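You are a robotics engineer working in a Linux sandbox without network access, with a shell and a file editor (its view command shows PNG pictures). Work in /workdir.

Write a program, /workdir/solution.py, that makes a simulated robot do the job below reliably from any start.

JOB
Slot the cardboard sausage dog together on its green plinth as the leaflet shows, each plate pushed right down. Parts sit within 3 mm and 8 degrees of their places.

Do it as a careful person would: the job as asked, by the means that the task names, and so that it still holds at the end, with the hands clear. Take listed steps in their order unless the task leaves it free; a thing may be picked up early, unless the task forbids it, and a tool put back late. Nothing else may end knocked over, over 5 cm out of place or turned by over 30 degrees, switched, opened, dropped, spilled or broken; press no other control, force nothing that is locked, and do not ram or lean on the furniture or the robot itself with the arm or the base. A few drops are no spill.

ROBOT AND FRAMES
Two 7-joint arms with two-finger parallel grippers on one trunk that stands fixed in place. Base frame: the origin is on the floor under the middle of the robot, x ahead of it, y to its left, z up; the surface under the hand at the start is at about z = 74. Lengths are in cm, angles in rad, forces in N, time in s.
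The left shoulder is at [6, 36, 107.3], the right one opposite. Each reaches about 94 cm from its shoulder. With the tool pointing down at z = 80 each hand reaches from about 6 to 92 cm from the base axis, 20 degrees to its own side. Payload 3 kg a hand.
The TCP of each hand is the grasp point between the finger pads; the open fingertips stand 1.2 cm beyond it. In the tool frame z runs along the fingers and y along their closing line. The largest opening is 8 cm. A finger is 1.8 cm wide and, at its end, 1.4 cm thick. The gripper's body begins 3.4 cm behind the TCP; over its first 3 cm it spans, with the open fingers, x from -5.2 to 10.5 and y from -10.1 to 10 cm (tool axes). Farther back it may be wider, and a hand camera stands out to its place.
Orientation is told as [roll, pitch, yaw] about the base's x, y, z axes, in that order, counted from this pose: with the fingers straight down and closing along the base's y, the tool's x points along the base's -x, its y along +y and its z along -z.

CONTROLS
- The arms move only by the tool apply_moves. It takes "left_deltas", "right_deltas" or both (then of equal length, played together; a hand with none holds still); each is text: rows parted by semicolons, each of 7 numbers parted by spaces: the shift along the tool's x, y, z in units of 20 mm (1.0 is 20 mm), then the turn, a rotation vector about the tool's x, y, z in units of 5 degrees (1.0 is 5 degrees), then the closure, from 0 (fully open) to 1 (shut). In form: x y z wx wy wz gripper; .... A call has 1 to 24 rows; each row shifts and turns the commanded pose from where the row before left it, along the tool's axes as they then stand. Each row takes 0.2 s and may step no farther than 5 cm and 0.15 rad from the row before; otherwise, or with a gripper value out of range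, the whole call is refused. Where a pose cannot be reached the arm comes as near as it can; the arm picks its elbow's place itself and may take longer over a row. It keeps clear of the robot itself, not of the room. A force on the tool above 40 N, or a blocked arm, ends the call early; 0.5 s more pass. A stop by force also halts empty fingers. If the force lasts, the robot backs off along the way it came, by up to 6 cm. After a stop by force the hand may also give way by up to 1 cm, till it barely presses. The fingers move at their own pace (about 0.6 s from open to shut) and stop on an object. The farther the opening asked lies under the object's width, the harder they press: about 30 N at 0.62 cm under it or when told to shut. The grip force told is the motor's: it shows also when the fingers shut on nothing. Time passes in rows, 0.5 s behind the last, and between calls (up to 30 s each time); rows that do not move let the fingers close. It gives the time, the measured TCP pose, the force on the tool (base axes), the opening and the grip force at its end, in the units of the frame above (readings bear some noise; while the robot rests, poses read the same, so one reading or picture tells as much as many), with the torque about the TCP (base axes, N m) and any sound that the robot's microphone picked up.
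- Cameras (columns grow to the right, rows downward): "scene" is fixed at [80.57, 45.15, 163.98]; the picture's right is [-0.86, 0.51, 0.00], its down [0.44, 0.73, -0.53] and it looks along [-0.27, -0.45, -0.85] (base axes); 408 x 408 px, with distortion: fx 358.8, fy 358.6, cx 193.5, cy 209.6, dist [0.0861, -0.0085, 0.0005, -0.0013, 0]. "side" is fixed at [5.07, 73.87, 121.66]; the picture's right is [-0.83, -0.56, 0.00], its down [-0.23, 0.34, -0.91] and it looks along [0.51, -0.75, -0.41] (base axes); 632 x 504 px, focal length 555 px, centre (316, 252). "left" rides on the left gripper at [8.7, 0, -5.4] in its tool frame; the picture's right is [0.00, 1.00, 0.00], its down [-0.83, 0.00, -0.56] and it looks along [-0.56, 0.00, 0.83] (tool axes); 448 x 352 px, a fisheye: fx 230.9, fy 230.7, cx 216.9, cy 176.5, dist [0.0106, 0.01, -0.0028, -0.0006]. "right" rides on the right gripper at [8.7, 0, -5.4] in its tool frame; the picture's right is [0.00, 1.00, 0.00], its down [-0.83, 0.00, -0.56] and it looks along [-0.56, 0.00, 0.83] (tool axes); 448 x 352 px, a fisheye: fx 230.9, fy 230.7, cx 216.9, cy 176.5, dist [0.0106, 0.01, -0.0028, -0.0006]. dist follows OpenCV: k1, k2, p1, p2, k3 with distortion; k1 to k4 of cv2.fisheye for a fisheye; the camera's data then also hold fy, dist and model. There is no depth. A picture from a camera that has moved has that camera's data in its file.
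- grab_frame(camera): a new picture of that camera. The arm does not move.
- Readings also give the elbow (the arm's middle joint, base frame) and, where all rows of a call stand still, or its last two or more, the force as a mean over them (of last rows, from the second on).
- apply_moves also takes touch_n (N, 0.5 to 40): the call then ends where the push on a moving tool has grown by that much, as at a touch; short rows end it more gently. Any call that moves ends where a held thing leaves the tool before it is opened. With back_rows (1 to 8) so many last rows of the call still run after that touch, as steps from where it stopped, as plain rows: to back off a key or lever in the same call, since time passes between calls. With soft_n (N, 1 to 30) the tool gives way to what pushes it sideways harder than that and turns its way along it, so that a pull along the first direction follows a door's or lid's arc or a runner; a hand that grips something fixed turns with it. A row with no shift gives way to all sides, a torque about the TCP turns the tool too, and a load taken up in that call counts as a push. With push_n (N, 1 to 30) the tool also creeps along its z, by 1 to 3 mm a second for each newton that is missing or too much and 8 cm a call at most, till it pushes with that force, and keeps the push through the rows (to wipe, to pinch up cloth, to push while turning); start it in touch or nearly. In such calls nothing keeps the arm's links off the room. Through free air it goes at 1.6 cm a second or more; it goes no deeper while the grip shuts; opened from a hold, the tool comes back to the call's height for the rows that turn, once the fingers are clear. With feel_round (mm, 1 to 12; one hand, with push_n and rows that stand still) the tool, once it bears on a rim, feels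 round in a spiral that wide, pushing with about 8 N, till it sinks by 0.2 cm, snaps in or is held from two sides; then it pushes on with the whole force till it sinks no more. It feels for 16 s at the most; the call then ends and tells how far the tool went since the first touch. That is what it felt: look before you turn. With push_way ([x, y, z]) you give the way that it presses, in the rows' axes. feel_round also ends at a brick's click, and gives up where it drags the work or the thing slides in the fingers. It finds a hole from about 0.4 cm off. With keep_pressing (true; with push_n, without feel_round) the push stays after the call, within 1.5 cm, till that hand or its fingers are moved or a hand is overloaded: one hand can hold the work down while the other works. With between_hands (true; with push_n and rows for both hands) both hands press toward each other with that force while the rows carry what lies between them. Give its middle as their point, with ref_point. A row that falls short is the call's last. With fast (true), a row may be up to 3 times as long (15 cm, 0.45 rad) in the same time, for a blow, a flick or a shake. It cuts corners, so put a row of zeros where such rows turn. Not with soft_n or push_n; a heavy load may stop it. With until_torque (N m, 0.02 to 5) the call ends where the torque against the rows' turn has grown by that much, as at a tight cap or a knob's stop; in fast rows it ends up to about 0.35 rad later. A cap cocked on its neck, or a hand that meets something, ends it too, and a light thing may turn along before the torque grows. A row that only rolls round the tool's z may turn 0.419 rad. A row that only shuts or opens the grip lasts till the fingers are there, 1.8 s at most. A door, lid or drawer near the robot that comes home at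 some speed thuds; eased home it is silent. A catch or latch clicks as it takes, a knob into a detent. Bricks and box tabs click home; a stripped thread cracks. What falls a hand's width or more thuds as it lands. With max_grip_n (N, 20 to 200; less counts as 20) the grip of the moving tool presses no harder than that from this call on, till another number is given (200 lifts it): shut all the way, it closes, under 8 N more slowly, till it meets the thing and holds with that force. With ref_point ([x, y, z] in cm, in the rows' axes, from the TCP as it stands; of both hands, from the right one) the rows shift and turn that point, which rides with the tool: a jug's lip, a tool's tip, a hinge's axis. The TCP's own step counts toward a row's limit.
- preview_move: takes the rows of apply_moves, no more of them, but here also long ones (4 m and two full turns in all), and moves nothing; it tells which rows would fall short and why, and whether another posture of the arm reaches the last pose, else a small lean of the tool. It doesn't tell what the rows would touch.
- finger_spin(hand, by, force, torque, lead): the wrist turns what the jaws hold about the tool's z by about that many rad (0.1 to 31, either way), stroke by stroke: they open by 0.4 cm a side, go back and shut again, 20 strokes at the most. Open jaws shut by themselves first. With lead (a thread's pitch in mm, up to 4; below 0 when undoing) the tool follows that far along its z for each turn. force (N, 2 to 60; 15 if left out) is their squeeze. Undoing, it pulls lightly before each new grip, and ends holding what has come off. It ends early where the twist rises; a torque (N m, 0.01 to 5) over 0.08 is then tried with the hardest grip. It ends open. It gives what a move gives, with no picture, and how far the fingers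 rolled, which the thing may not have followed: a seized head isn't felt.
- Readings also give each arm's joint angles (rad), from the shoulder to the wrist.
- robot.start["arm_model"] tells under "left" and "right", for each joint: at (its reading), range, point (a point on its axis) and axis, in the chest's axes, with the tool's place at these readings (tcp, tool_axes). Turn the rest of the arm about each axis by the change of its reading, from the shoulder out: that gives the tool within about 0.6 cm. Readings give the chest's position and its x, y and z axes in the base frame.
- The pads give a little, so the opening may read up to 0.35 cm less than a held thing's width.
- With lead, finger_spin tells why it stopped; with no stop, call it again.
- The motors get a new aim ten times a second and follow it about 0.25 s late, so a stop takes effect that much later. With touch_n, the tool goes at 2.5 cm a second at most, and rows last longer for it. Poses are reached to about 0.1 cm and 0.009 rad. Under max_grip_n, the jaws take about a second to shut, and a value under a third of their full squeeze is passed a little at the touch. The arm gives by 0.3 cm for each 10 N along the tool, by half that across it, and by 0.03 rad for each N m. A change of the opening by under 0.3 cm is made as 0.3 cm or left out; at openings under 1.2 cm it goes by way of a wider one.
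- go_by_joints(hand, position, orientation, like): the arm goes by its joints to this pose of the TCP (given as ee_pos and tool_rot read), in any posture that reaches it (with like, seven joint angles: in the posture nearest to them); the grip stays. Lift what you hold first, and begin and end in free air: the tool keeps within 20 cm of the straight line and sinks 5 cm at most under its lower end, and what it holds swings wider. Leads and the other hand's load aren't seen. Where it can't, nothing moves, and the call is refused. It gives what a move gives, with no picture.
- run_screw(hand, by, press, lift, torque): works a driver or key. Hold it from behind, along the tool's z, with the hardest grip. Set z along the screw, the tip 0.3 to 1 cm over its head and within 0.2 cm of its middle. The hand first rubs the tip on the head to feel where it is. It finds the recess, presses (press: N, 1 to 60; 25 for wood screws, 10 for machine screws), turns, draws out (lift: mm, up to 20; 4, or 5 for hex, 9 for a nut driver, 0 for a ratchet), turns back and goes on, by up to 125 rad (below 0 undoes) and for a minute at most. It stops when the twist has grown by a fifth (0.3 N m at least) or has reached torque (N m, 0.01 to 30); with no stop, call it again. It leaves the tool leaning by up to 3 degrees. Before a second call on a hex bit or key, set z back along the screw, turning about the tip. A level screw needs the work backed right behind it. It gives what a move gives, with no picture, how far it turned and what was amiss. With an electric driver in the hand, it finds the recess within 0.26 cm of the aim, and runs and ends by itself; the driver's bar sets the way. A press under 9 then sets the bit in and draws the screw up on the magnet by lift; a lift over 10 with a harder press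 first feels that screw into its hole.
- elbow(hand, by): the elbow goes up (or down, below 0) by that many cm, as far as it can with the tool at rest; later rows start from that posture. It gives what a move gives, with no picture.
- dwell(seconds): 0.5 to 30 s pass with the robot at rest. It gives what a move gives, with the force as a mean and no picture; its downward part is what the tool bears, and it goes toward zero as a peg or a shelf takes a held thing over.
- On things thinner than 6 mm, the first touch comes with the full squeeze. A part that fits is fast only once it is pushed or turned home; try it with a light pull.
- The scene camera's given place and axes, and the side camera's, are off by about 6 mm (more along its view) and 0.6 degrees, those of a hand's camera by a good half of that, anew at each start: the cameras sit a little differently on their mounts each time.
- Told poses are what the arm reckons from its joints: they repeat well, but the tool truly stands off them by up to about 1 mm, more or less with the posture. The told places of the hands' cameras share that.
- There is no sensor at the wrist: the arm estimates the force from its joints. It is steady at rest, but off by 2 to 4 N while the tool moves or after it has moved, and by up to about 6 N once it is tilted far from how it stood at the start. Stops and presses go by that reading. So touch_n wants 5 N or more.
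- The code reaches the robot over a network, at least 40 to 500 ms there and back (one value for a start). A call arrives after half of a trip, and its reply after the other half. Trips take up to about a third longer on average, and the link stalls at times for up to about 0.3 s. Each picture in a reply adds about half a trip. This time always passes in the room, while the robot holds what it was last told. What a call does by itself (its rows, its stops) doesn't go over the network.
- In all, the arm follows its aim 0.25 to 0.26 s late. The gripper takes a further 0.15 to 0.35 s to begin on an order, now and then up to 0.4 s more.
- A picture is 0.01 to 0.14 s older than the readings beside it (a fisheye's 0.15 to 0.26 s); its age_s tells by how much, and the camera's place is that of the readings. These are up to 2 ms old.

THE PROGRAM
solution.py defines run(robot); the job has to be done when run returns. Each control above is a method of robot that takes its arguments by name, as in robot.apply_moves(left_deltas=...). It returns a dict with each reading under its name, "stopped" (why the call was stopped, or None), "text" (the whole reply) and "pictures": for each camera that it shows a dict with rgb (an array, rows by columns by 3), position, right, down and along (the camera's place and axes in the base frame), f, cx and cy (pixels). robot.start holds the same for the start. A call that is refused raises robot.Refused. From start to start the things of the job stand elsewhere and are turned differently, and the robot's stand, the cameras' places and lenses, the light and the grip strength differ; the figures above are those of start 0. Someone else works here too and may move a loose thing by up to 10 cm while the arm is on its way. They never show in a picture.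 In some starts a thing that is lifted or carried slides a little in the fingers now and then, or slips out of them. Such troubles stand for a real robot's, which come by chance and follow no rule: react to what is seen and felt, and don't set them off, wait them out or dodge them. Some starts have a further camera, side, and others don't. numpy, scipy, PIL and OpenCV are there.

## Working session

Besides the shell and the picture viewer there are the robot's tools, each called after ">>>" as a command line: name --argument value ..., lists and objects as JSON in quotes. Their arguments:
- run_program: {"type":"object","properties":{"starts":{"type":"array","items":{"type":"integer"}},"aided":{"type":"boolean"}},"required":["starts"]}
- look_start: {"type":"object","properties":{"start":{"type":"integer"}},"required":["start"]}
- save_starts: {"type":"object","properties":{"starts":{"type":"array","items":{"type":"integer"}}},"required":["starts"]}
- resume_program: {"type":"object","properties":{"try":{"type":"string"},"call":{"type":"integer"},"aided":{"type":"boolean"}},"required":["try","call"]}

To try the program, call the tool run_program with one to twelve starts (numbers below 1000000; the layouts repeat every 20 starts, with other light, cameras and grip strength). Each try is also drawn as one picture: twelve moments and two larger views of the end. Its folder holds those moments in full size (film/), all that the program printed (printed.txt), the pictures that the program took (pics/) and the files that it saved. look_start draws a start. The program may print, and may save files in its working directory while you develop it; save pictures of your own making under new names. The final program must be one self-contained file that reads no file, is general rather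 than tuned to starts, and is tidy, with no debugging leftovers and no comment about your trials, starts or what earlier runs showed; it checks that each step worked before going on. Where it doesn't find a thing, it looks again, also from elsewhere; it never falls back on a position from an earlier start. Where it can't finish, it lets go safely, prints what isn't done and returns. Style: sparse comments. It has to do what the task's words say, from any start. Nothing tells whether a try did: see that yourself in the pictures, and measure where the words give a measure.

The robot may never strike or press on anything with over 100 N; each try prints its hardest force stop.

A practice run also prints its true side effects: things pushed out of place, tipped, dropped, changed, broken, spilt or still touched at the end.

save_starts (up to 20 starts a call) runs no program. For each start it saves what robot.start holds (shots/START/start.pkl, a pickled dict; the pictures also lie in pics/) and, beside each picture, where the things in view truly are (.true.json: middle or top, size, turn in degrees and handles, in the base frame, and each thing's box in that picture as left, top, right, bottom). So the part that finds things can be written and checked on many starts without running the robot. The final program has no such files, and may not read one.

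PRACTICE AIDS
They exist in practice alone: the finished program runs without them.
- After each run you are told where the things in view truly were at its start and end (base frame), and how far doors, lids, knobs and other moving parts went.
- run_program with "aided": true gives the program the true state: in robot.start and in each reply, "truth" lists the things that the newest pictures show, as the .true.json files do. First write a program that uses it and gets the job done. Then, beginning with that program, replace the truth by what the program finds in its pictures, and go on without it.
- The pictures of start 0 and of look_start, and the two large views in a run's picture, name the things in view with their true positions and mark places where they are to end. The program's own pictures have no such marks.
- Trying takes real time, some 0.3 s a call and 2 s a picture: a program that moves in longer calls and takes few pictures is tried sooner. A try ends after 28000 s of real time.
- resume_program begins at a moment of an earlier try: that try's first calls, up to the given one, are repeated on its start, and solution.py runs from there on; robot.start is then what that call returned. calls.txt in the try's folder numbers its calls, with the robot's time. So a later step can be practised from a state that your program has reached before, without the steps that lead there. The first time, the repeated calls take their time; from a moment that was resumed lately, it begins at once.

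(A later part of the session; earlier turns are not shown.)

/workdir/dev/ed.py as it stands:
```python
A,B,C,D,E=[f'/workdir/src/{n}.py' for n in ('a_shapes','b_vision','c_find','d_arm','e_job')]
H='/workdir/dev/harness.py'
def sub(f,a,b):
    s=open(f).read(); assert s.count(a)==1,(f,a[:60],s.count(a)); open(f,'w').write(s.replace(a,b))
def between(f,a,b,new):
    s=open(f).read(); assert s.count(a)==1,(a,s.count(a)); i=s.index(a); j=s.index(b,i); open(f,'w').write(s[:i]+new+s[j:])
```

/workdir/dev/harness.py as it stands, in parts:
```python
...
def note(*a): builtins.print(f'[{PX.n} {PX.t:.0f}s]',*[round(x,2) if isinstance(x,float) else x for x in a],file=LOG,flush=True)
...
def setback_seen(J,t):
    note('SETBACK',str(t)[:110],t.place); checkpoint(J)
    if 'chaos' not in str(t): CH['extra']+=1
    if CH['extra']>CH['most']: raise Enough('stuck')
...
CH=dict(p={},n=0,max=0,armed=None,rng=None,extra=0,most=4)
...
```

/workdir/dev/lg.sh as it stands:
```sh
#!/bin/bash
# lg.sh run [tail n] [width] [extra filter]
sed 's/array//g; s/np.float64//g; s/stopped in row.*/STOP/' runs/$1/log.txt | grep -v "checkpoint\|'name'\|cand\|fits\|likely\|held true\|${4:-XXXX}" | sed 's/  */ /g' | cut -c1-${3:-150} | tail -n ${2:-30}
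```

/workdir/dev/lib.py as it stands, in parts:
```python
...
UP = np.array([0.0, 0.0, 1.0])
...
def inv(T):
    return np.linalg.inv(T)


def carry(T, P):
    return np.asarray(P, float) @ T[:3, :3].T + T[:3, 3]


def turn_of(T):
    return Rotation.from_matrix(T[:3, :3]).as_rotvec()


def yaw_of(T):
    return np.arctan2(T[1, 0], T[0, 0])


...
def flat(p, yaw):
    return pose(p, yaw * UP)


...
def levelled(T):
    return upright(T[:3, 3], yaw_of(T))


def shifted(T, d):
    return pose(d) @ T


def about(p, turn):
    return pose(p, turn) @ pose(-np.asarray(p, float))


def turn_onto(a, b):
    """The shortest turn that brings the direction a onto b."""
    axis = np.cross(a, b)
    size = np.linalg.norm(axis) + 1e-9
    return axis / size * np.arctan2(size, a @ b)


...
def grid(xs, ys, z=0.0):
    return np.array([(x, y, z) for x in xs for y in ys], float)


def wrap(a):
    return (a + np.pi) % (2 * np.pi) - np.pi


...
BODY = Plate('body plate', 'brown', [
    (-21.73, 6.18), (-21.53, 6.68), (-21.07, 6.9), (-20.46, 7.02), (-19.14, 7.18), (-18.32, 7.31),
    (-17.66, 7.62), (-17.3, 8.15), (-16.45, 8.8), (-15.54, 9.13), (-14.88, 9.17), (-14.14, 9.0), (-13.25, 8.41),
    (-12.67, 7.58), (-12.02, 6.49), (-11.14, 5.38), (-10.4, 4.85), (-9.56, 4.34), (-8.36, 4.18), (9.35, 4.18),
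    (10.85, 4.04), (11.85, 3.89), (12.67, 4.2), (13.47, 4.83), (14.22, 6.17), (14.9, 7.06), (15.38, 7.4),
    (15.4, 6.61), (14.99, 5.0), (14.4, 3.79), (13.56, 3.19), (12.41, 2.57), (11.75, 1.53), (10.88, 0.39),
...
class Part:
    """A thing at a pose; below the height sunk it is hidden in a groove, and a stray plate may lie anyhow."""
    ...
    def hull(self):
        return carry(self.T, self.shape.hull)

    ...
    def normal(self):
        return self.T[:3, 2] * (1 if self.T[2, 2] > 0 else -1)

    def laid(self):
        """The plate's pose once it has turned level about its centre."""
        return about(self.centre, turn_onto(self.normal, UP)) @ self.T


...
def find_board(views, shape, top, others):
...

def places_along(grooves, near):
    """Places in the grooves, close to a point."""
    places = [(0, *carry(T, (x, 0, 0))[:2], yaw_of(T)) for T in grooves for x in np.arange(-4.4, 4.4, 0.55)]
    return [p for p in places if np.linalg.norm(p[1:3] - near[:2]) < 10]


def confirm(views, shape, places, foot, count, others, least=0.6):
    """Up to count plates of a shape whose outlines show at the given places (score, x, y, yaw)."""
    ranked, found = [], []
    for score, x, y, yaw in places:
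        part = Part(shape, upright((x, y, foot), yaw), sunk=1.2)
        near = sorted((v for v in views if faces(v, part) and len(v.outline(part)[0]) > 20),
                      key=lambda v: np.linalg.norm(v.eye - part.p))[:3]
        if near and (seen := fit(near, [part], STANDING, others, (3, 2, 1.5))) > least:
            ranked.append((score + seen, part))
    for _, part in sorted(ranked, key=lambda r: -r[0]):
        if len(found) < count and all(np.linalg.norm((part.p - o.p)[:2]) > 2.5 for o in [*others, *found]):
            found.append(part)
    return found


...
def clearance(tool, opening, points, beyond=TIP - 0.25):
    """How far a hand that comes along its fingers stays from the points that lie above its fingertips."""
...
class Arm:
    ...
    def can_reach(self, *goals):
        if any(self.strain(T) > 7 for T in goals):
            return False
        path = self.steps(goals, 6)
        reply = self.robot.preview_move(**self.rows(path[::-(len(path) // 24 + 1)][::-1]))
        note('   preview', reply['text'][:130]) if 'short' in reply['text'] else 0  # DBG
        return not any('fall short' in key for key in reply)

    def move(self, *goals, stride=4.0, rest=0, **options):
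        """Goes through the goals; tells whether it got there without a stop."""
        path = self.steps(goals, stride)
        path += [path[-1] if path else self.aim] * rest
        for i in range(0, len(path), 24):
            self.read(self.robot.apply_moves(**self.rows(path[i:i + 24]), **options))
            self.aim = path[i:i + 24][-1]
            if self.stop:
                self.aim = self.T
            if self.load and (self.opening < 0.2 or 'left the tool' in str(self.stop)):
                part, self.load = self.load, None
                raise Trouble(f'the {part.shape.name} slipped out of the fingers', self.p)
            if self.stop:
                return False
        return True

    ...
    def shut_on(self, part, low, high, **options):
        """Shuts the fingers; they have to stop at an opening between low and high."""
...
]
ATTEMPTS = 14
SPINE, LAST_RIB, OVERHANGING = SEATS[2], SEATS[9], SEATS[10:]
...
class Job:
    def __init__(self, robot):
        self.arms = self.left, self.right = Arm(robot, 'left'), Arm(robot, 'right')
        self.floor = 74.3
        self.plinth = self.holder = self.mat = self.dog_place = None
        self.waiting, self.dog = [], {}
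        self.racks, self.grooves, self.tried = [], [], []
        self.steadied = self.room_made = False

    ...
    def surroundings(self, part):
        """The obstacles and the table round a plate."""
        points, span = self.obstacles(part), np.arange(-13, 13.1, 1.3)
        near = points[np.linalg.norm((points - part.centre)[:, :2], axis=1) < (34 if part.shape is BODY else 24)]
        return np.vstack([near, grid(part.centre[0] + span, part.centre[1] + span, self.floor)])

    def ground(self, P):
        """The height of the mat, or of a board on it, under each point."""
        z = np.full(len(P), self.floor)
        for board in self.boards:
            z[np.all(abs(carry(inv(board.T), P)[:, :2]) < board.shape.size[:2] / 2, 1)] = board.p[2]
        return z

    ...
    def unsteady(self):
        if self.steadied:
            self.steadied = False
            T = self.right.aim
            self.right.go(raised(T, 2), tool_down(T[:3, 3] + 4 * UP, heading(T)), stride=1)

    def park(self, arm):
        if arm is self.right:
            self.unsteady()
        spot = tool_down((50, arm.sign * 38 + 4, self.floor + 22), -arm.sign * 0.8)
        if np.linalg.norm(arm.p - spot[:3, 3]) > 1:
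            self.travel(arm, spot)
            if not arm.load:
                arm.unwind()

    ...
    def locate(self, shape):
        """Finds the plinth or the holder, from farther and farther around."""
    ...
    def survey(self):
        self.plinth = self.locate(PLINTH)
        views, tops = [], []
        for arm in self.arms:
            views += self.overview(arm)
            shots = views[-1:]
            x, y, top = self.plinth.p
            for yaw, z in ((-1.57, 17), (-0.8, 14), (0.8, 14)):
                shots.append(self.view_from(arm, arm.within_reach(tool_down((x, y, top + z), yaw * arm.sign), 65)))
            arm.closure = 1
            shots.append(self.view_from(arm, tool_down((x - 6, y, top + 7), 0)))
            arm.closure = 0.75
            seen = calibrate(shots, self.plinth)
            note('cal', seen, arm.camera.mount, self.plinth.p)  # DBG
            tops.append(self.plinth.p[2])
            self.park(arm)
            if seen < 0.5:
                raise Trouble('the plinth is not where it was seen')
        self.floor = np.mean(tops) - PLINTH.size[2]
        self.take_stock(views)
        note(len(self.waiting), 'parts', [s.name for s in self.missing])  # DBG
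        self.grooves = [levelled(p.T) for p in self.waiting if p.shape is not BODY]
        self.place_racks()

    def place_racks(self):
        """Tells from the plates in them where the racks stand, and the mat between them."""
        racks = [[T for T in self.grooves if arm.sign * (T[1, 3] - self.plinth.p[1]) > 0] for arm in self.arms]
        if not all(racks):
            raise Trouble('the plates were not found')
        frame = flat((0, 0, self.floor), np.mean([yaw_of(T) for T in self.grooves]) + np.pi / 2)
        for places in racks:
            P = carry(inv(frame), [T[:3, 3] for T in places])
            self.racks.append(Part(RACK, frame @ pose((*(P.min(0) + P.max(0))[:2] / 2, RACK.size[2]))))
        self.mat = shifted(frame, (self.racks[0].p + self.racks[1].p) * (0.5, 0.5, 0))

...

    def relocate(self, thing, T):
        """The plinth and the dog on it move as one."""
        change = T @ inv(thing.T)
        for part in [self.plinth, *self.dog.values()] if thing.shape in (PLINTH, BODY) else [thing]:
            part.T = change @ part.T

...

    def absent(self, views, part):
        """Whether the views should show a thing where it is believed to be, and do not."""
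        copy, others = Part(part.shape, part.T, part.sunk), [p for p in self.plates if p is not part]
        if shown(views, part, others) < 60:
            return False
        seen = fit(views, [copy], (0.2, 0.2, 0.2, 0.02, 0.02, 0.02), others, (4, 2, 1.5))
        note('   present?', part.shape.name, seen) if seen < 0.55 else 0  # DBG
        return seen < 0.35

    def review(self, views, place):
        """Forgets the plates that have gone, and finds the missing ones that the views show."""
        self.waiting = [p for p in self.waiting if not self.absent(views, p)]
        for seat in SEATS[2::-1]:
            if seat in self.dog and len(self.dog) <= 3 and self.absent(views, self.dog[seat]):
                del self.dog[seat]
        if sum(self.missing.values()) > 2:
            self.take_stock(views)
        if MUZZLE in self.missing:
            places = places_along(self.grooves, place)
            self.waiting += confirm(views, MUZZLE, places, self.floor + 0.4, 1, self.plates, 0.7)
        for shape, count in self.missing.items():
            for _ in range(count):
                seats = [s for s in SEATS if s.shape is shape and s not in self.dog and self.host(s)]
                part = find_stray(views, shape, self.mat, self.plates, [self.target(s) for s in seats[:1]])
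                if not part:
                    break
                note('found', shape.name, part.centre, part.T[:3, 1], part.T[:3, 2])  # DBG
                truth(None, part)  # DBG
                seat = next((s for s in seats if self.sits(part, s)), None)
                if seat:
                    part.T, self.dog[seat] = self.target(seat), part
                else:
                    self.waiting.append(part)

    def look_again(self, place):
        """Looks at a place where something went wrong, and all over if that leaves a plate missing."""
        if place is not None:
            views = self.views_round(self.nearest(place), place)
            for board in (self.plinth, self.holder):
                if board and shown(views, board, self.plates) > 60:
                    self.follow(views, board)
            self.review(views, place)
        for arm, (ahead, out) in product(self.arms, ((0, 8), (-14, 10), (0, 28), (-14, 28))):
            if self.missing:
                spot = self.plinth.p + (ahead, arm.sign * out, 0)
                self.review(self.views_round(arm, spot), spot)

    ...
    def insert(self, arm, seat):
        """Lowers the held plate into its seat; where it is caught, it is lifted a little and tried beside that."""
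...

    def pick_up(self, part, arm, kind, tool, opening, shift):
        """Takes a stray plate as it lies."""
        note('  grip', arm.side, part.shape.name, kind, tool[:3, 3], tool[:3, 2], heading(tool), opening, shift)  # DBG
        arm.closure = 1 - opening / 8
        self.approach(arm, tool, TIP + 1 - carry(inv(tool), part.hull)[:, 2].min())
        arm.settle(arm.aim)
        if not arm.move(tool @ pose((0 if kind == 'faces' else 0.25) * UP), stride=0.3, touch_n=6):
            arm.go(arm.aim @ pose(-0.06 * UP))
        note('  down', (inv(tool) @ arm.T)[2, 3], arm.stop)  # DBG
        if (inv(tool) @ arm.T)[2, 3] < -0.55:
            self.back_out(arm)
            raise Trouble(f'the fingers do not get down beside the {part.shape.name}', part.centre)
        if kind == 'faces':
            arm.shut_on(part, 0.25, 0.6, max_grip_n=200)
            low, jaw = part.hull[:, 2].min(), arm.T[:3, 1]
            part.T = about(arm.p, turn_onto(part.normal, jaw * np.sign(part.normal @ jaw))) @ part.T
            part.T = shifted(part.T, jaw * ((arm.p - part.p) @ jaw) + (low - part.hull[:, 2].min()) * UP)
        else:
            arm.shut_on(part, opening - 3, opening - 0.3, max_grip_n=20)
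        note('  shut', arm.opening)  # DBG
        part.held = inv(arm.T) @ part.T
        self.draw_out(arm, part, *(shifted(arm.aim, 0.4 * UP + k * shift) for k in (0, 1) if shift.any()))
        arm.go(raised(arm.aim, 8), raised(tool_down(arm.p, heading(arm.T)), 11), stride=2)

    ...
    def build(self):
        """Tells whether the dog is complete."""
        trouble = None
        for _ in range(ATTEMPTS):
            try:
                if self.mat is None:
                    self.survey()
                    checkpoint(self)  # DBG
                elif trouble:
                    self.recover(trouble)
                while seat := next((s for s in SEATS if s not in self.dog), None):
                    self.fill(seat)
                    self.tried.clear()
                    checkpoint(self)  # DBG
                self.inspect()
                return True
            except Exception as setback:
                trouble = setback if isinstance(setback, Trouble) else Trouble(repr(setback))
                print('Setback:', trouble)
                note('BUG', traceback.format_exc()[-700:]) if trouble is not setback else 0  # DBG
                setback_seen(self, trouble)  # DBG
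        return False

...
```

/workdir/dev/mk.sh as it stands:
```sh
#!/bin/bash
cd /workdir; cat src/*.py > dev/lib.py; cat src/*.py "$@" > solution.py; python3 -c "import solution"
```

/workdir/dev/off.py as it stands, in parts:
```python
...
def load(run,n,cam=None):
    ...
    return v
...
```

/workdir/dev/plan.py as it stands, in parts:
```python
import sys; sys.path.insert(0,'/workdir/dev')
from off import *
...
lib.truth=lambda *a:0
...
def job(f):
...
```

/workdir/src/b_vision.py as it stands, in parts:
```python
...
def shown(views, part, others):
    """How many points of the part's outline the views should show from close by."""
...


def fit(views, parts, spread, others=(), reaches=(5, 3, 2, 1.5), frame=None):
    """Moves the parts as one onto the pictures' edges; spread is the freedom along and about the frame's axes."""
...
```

```bash
cd /workdir && dev/lg.sh 040_start306 400 160 'joints\|true-est' | awk -F'[][ ]' '$2>=385' | head -60; echo; dev/lg.sh 040_start315 400 170 'joints' | awk -F'[][ ]' '$2>=415' | head -40; grep -n "held true" runs/040_start311/log.txt | tail -7 | sed 's/  */ /g';  grep -n "held true" runs/040_start315/log.txt | tail -5 | sed 's/  */ /g'
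```

```text
[385 810s] take left ear plate 0.98 [-0.05 -0.03 0.12] [-0.18 -0.66 0.01]
[396 839s] press -0.11 [-0.8 -2.2 8.5]
[397 842s] SETBACK the ear plate slipped out of the fingers [50.29 20.97 98.52]
[409 866s] found ear plate [47.69 25.06 76.22] [-0.75 -0.66 -0.01] [ 0.01 0. -1. ]
[414 882s] rescue left ear plate 0.93 [47.7 25.06 76.24] [-0.74 -0.67 -0.03] [ 0.03 0.02 -1. ]
[414 882s] options 1110 ways 49
[415 882s] grip left ear plate sides [47.63 25.13 77.25] [ 0. 0. -1.] 3.88 5.0 [0. 0. 0.]
[420 895s] down 0.04 None
[421 898s] shut 3.51
[431 923s] handed 0.37 3.51 [ 0. -3.6 -1.6] [ 3.2 -1.6 3.5]
[435 931s] SETBACK the left arm was stopped: STOP
[437 939s] SETBACK the ear plate slipped out of the fingers [44.86 -6.77 84.83]
[447 957s] follow plinth [(0.76), (0.73)] [-0.27 -0.15 -0.02] [-0.05 0.09 0.55]
[447 957s] follow holder [(0.94), (0.91)] [-0.06 -0.03 0.02] [ 0.01 -0. -0.27]
[489 1088s] unwind left [-2.31 0.26 2.16 2.54 -0.32 0.78 -0.69]
[490 1095s] unwound [ 0.48 -0.18 -0.62 2.54 -0.15 0.75 -0.81] None [50.01 41.89 96.46]
[500 1114s] found ear plate [ 49.71 -33.14 76.2 ] [ 0.01 -1. 0.01] [0. 0.01 1. ]
[504 1129s] rescue right ear plate 0.91 [ 49.62 -33.24 76.26] [ 0.03 -1. -0.04] [ 0.02 -0.04 1. ]
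[504 1129s] options 930 ways 49
[505 1129s] grip right ear plate sides [ 49.72 -33.24 77.25] [ 0. 0. -1.] -1.54 5.01 [0. 0. 0.]
[511 1144s] down 0.07 None
[512 1147s] shut 3.51
[523 1179s] handed 0.37 3.51 [ 1.4 3.2 -0.3] [0. 0.8 0.1]
[530 1198s] touch 0.42
[532 1200s] measure holder 0.94 [0.05 0.13 0.04] [ 0. 0. -0.3]
[534 1205s] sink -0.03 of 0.0 (1.15, 1.15, 1.15) [0.9 1.1 0.9]
[541 1218s] take left ear plate 0.99 [-0.11 -0.1 0.08] [-0.16 -0.22 -0.01]
[553 1247s] press -0.1 [ 0.7 -0.9 9.9]
[554 1250s] SETBACK the ear plate slipped out of the fingers [50.09 12.81 98.34]
[554 1250s] EXC Enough('stuck') 

[415 741s] final blue rib [0.05 0.17 0.02] dyaw -0.2 tilt 0
[416 744s] unwind left [-2.02 0.47 1.88 2.52 -0.6 0.86 -0.5 ]
[417 749s] unwound [ 0.47 -0.18 -0.61 2.54 -0.16 0.75 -0.83] None [49.98 41.98 96.56]
[420 756s] press -0.09 [ 0.4 -1.7 8.7]
[424 761s] take left collar 0.95 [-0.01 -0.04 0.21] [ 0.36 3.31 -0.02]
[424 761s] true-est collar [-0.06 0.2 0.11] dyaw 0.4 tilt 0
[430 776s] measure body plate 0.81 [-0.15 0. -0.22] [0.18 0.5 0.07]
[434 782s] sink 3.74 of 0.4 (3.37, 2.1699999999999995, 5.539999999999999) [ 2. -0.3 3.6]
[435 784s] SETBACK the collar does not go into its slot None
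[439 796s] touch 0.37
[441 797s] measure holder 0.89 [ 0. -0.04 -0.05] [-0. 0.01 -0. ]
[443 801s] sink 0.06 of 0.0 (1.15, 1.15, 1.15) [ 1.8 -0.3 3.4]
[450 812s] take left collar 0.96 [ 0.3 -0.11 0.01] [-0.29 -0.29 -0.03]
[450 812s] true-est collar [-0.08 0.14 0.08] dyaw 0.1 tilt 0
[462 834s] press 0.0 [-0.2 -0.5 1. ]
[464 837s] measure body plate 0.88 [ 0.13 -0.04 0.18] [-0.29 -0.65 0.01]
[468 844s] sink 1.97 of 0.4 (3.37, 2.1699999999999995, 5.539999999999999) [1.1 0.3 3.4]
[473 848s] sink 0.44 of 0.4 (3.37, 2.1699999999999995, 5.539999999999999) [ 1.5 -0.2 1.9]
[477 854s] press -0.03 [ 1.2 -0.4 7.7]
[478 855s] final collar [0.02 0.15 0.04] dyaw -0.0 tilt 0
[482 861s] take left head plate 0.96 [-0.03 0.04 0.09] [0.95 0.93 0. ]
[482 861s] true-est head plate [-0.01 0.16 0.03] dyaw -0.5 tilt 0
[487 873s] SETBACK the head plate slipped out of the fingers [71.78 38.75 95.61]
[487 873s] EXC Enough('stuck') 
103:[300 502s] held true-est [-0.03 -0.01 0. ] tilt 0 minus host [0.03 0.07 0.01]
111:[319 536s] held true-est [-0.12 -0.04 -0.26] tilt 6 minus host [-0.09 0.06 -0.24]
113:[322 539s] held true-est [-0.08 -0. -0.29] tilt 6 minus host [-0.06 0.09 -0.27]
115:[327 544s] held true-est [-0.12 -0. -0.24] tilt 6 minus host [-0.19 0.09 -0.23]
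117:[333 549s] held true-est [-0.07 -0.01 -0.27] tilt 6 minus host [-0.15 0.08 -0.25]
119:[338 554s] held true-est [-0.08 -0.05 -0.18] tilt 6 minus host [-0.16 0.04 -0.16]
121:[343 559s] held true-est [-0.06 -0.05 -0.24] tilt 6 minus host [-0.13 -0.06 -0.32]
124:[341 608s] held true-est [0.08 0.01 0.07] tilt 0 minus host [ 0.06 -0.03 0.04]
153:[409 731s] held true-est [0.07 0.07 0.07] tilt 0 minus host [-0.01 -0.04 0.09]
165:[433 780s] held true-est [-0.19 0.07 -0.34] tilt 3 minus host [-0.1 0.02 -0.32]
177:[467 840s] held true-est [0.03 0.08 0.06] tilt 0 minus host [ 0.01 -0.01 0.04]
179:[472 847s] held true-est [0.01 0.14 0.08] tilt 0 minus host [-0.01 0.06 0.07]
```

```bash
cd /workdir && PYTHONPATH=dev python3 - <<'EOF'
from ed import *
sub(A,"""    def laid(self):
""","""    def carries(self, P):
        \"\"\"Which points lie over a board.\"\"\"
        return np.all(abs(carry(inv(self.T), P)[..., :2]) < self.shape.size[:2] / 2, -1)

    def laid(self):
""")
sub(D,"""            if self.load and (self.opening < 0.2 or 'left the tool' in str(self.stop)):
""","""            if self.load and (self.opening < 0.2 or f'({self.side} hand): the held thing left' in str(self.stop)):
""")
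sub(D,"""                return False
        return True

    def go(""","""                return False
        if rest and np.linalg.norm(self.p - self.aim[:3, 3]) > 0.25:  # the other hand's stops can shift the aim
            note('   resync', self.side, self.p - self.aim[:3, 3])  # DBG
            self.aim = self.T
        return True

    def go(""")
between(C,"def places_along(grooves, near):","def confirm(",'''def places_along(racks, near):
    """Places in the racks' grooves, close to a point."""
    places = [(0, *p[:2], yaw_of(rack.T) - np.pi / 2) for rack in racks
              for p in carry(rack.T, grid((-11.1, -3.7, 3.7, 11.1), np.arange(-7.7, 7.8, 0.55)))]
    return [p for p in places if np.linalg.norm(p[1:3] - near[:2]) < 14]


''')
sub(E,"self.racks, self.grooves, self.tried = [], [], []","self.racks, self.tried = [], []")
sub(E,"""        self.grooves = [levelled(p.T) for p in self.waiting if p.shape is not BODY]
""","")
sub(E,"""        racks = [[T for T in self.grooves if arm.sign * (T[1, 3] - self.plinth.p[1]) > 0] for arm in self.arms]
""","""        poses = [p.T for p in self.waiting if p.shape is not BODY]
        racks = [[T for T in poses if arm.sign * (T[1, 3] - self.plinth.p[1]) > 0] for arm in self.arms]
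""")
sub(E,"for T in self.grooves]) + np.pi / 2)","for T in poses]) + np.pi / 2)")
sub(E,"places_along(self.grooves, place)","places_along(self.racks, place)")
sub(E,"""            z[np.all(abs(carry(inv(board.T), P)[:, :2]) < board.shape.size[:2] / 2, 1)] = board.p[2]
""","""            z[board.carries(P)] = board.p[2]
""")
between(E,"    def relocate(self, thing, T):","    def absent(self",'''    def riders(self, board):
        """The plates that stand in a board and move with it."""
        standing = [p for p in self.waiting if not p.stray and board.carries(p.p)]
        return [*self.dog.values(), *standing] if board is self.plinth else standing

    def relocate(self, thing, T):
        change, base = T @ inv(thing.T), self.plinth if thing.shape is BODY else thing
        for part in [base, *self.riders(base)] if base in self.boards else [thing]:
            part.T = change @ part.T

    def follow(self, views, board):
        """Follows a board, and the plates in it, to where it is now."""
        group = [board, *self.riders(board)[:3]]
        others = [p for p in self.plates if p not in group]

        def aligned(T):
            return flat((*T[:2, 3], board.p[2]), yaw_of(board.T) + wrap(2 * (yaw_of(T) - yaw_of(board.T))) / 2)

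        def fitted(T, reaches):
            copies = [Part(p.shape, T @ inv(board.T) @ p.T, p.sunk) for p in group]
            seen = fit(views, copies, (0.6, 0.6, 0.01, 0.001, 0.001, 0.05), others, reaches)
            return seen - 0.01 * len(reaches), copies[0].T

        options = [fitted(board.T, (3, 2, 1.5)), fitted(board.T, (14, 10, 6, 3, 2, 1.5))]
        if max(seen for seen, _ in options) < 0.55:
            found = find_board(views, board.shape, board.p[2], ())
            if found and np.linalg.norm(found.p - board.p) < 15:
                options.append(fitted(aligned(found.T), (5, 3, 2, 1.5)))
        seen, T = max(options, key=lambda option: option[0])
        note('   follow', board.shape.name, np.array([o[0] for o in options]), (inv(board.T) @ T)[:3, 3], turn_of(inv(board.T) @ T) * 57.3)  # DBG
        if seen > 0.35:
            self.relocate(board, aligned(T))
        elif board not in self.racks:
            self.relocate(board, aligned(self.locate(board.shape).T))

''')
sub(E,"""            for board in (self.plinth, self.holder):
                if board and shown(views, board, self.plates) > 60:
""","""            for board in self.boards:
                if shown(views, board, self.plates) > 60:
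""")
sub(E,"""        if kind == 'faces':
            arm.shut_on(part, 0.25, 0.6, max_grip_n=200)
            low, jaw = part.hull[:, 2].min(), arm.T[:3, 1]
            part.T = about(arm.p, turn_onto(part.normal, jaw * np.sign(part.normal @ jaw))) @ part.T
            part.T = shifted(part.T, jaw * ((arm.p - part.p) @ jaw) + (low - part.hull[:, 2].min()) * UP)
        else:
            arm.shut_on(part, opening - 3, opening - 0.3, max_grip_n=20)
""","""        if kind == 'faces':
            self.stand_up(arm, part)
        else:
            arm.shut_on(part, opening - 3, opening - 0.3, max_grip_n=20)
""")
sub(E,"""    def pick_up(self, part, arm""",'''    def stand_up(self, arm, part):
        """Grips a leaning plate by its faces; it is first righted about its foot, which may be caught in a groove."""
        foot, jaw = part.hull[part.hull[:, 2].argmin()], arm.T[:3, 1]
        over_foot = shifted(arm.aim, jaw * ((foot - arm.p) @ jaw))
        if part.normal[2] > 0.15 and clearance(over_foot, arm.opening, self.surroundings(part)) > 0.1:
            note('  righting', (foot - arm.p) @ jaw)  # DBG
            arm.move(over_foot, stride=0.4, touch_n=8)
        arm.shut_on(part, 0.25, 0.6, max_grip_n=200)
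        part.T = about(arm.p, turn_onto(part.normal, jaw * np.sign(part.normal @ jaw))) @ part.T
        part.T = shifted(part.T, jaw * ((arm.p - part.p) @ jaw) + (foot[2] - part.hull[:, 2].min()) * UP)

    def pick_up(self, part, arm''')
sub(E,"""        self.unsteady()
        for arm in self.arms:
            if cramped""","""        self.unsteady()
        for arm in self.arms:
            if arm.load and not arm.stop:
                arm.move(rest=1)
            if cramped""")
sub(E,"""        trouble = None
        for _ in range(ATTEMPTS):
            try:
""","""        trouble, setbacks = None, []
        while setbacks.count(len(self.dog)) < ATTEMPTS:
            try:
""")
sub(E,"""                print('Setback:', trouble)
""","""                setbacks.append(len(self.dog))
                print('Setback:', trouble)
""")
sub(E,"ATTEMPTS = 14","ATTEMPTS = 10")
sub(H,"if 'chaos' not in str(t): CH['extra']+=1","if 'chaos' not in str(t) and 'slipped' not in str(t): CH['extra']+=1")
EOF
dev/mk.sh; ls runs/040_start301 | grep "v_03[34]\|ck_03" | tr '\n' ' '; cat > /tmp/f.py <<'EOF'
import sys; sys.path.insert(0,'/workdir/dev')
from plan import *
def look(run,ck,place=None):
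    J=job(f'/workdir/runs/{run}/ck_{ck:04d}.pkl')
    ns=sorted(int(f[-8:-4]) for f in glob.glob(f'/workdir/runs/{run}/v_*.pkl')); ns=[n for n in ns if n>ck][:4]
    vs=[load(f'/workdir/runs/{run}',n) for n in ns]; print('==',run,ck,ns)
    for b in J.boards:
        if shown(vs,b,J.plates)>60:
            t=time.time(); J.follow(vs,b); print('      t %.1f'%(time.time()-t),len(J.riders(b)))
    return J,vs
J,vs=look('040_start301',334); t=time.time(); J.review(vs,np.array([70,29.7,75])); print(time.time()-t,[(p.shape.name,p.p) for p in J.waiting],J.missing)
for r,c in (('040_start301',273),('040_start304',129),('040_start315',143),('040_start315',360),('040_start317',171),('040_start317',425),('040_start318',375),('040_start306',397),('040_start317',44)): look(r,c)
EOF
python3 /tmp/f.py 2>&1 | grep -v "cand\|fits"
```

```text
ck_0330.pkl ck_0334.pkl v_0332.pkl v_0334.pkl v_0339.pkl v_0341.pkl v_0343.pkl v_0346.pkl v_0349.pkl == 040_start301 334 [339, 341, 343, 346]
   follow rack [0.23 0.29 0.58] [-2.73 -0.11 -0.01] [ 0.01 -0.03  1.75]
      t 1.0 3
   likely 0.12457912457912458
found head plate [67.68 29.79 77.59] [-0.01 -0.    1.  ] [ 1.   -0.04  0.01]
3.4722933769226074 [('nose plate', array([45.75, 39.34, 74.97])), ('ear plate', array([ 60.18, -19.06,  74.88])), ('ear plate', array([53.16, 39.16, 74.99])), ('muzzle plate', array([45.53, 30.56, 75.01])), ('head plate', array([67.7 , 29.81, 74.89]))] {}
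== 040_start301 273 [278, 280, 282, 285]
   follow rack [0.61 0.59] [ 0.08  0.06 -0.04] [ 0.13 -0.05  0.02]
      t 0.5 4
== 040_start304 129 [132, 134, 136, 139]
   follow rack [0.61 0.58] [ 0.04 -0.02 -0.02] [ 0.05 -0.1  -0.21]
      t 0.5 6
== 040_start315 143 [146, 148, 150, 153]
   follow plinth [0.74 0.71] [ 0.03 -0.01 -0.01] [ 0.09 -0.04  0.42]
      t 0.8 4
   follow holder [0.96 0.93] [ 0.04 -0.09  0.05] [-0.   -0.03 -0.38]
      t 0.2 0
   follow rack [0.68 0.65] [ 0.17  0.09 -0.02] [ 0.04  0.03 -0.23]
      t 0.4 5
== 040_start315 360 [363, 365, 367, 370]
   follow plinth [0.73 0.7 ] [-0.    0.03 -0.  ] [-0.09 -0.03 -0.15]
      t 0.7 9
   follow holder [0.96 0.93] [ 0.17  0.06 -0.05] [ 0.   -0.01 -0.4 ]
      t 0.2 0
   follow rack [0.38 0.38] [ 0.09 -0.04 -0.02] [-0.1   0.06  1.22]
      t 0.5 1
== 040_start317 171 [174, 176, 178, 181]
   follow rack [0.58 0.55] [ 0.14 -0.   -0.01] [ 0.03 -0.07 -0.41]
      t 0.5 6
== 040_start317 425 [430, 432, 434, 437]
   follow rack [0.56 0.53] [ 0.11  0.02 -0.03] [0.1  0.07 1.04]
      t 0.3 1
== 040_start318 375 [381, 383, 385, 388]
   follow rack [0.54 0.5  0.52] [-0.05 -0.07 -0.01] [0.08 0.1  0.49]
      t 0.7 1
== 040_start306 397 [402, 404, 406, 409]
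   follow rack [0.6  0.57] [ 0.03  0.17 -0.02] [ 0.01  0.08 -0.15]
      t 0.2 0
== 040_start317 44 [47, 49, 51, 54]
   follow plinth [0.55 0.52 0.54] [0.12 0.03 0.01] [0.01 0.02 0.18]
      t 0.5 0
   follow holder [0.83 0.8 ] [ 0.01 -0.03  0.01] [0.03 0.04 0.2 ]
      t 0.4 1
   follow rack [0.74 0.71] [ 0.11 -0.08 -0.  ] [ 0.    0.06 -0.42]
      t 0.4 7
```

```bash
cd /workdir; ls; ls dev src; wc -l src/*; cat dev/clean.sh; cat dev/mk.sh
```

```text
dev
pics
runs
shots
solution.py
src
start0
v.png
v2.png
dev:
base0.py
bench.py
cal0.py
cal1.py
cam.py
ck.py
clean.sh
col.py
ed.py
ev.sh
f1.py
f2.py
fallback_027.py
g1.py
geo0.py
harness.py
lg.sh
lib.py
mk.sh
mkr.sh
mount0.pkl
o1.py
o2.py
off.py
pic.py
plan.py
res.sh
resn.sh
src_018
src_020
src_026
src_040
sum.sh
t_a.py
t_b.py
t_c.py
t_d.py
t_e.py
t_f.py
t_full.py
t_g.py
t_survey.py
tr.py
vis0.py

src:
a_shapes.py
b_vision.py
c_find.py
d_arm.py
e_job.py
  302 src/a_shapes.py
  200 src/b_vision.py
  217 src/c_find.py
  158 src/d_arm.py
 1092 src/e_job.py
 1969 total
#!/bin/bash
cd /workdir; cat src/*.py | grep -v '# DBG' > solution.py; python3 -c "import solution"; python3 -m pyflakes solution.py 2>/dev/null; awk 'length>120{print FILENAME": "FNR" long"}' solution.py; grep -n "note(\|truth\|checkpoint" solution.py; wc -l solution.py
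#!/bin/bash
cd /workdir; cat src/*.py > dev/lib.py; cat src/*.py "$@" > solution.py; python3 -c "import solution"
```

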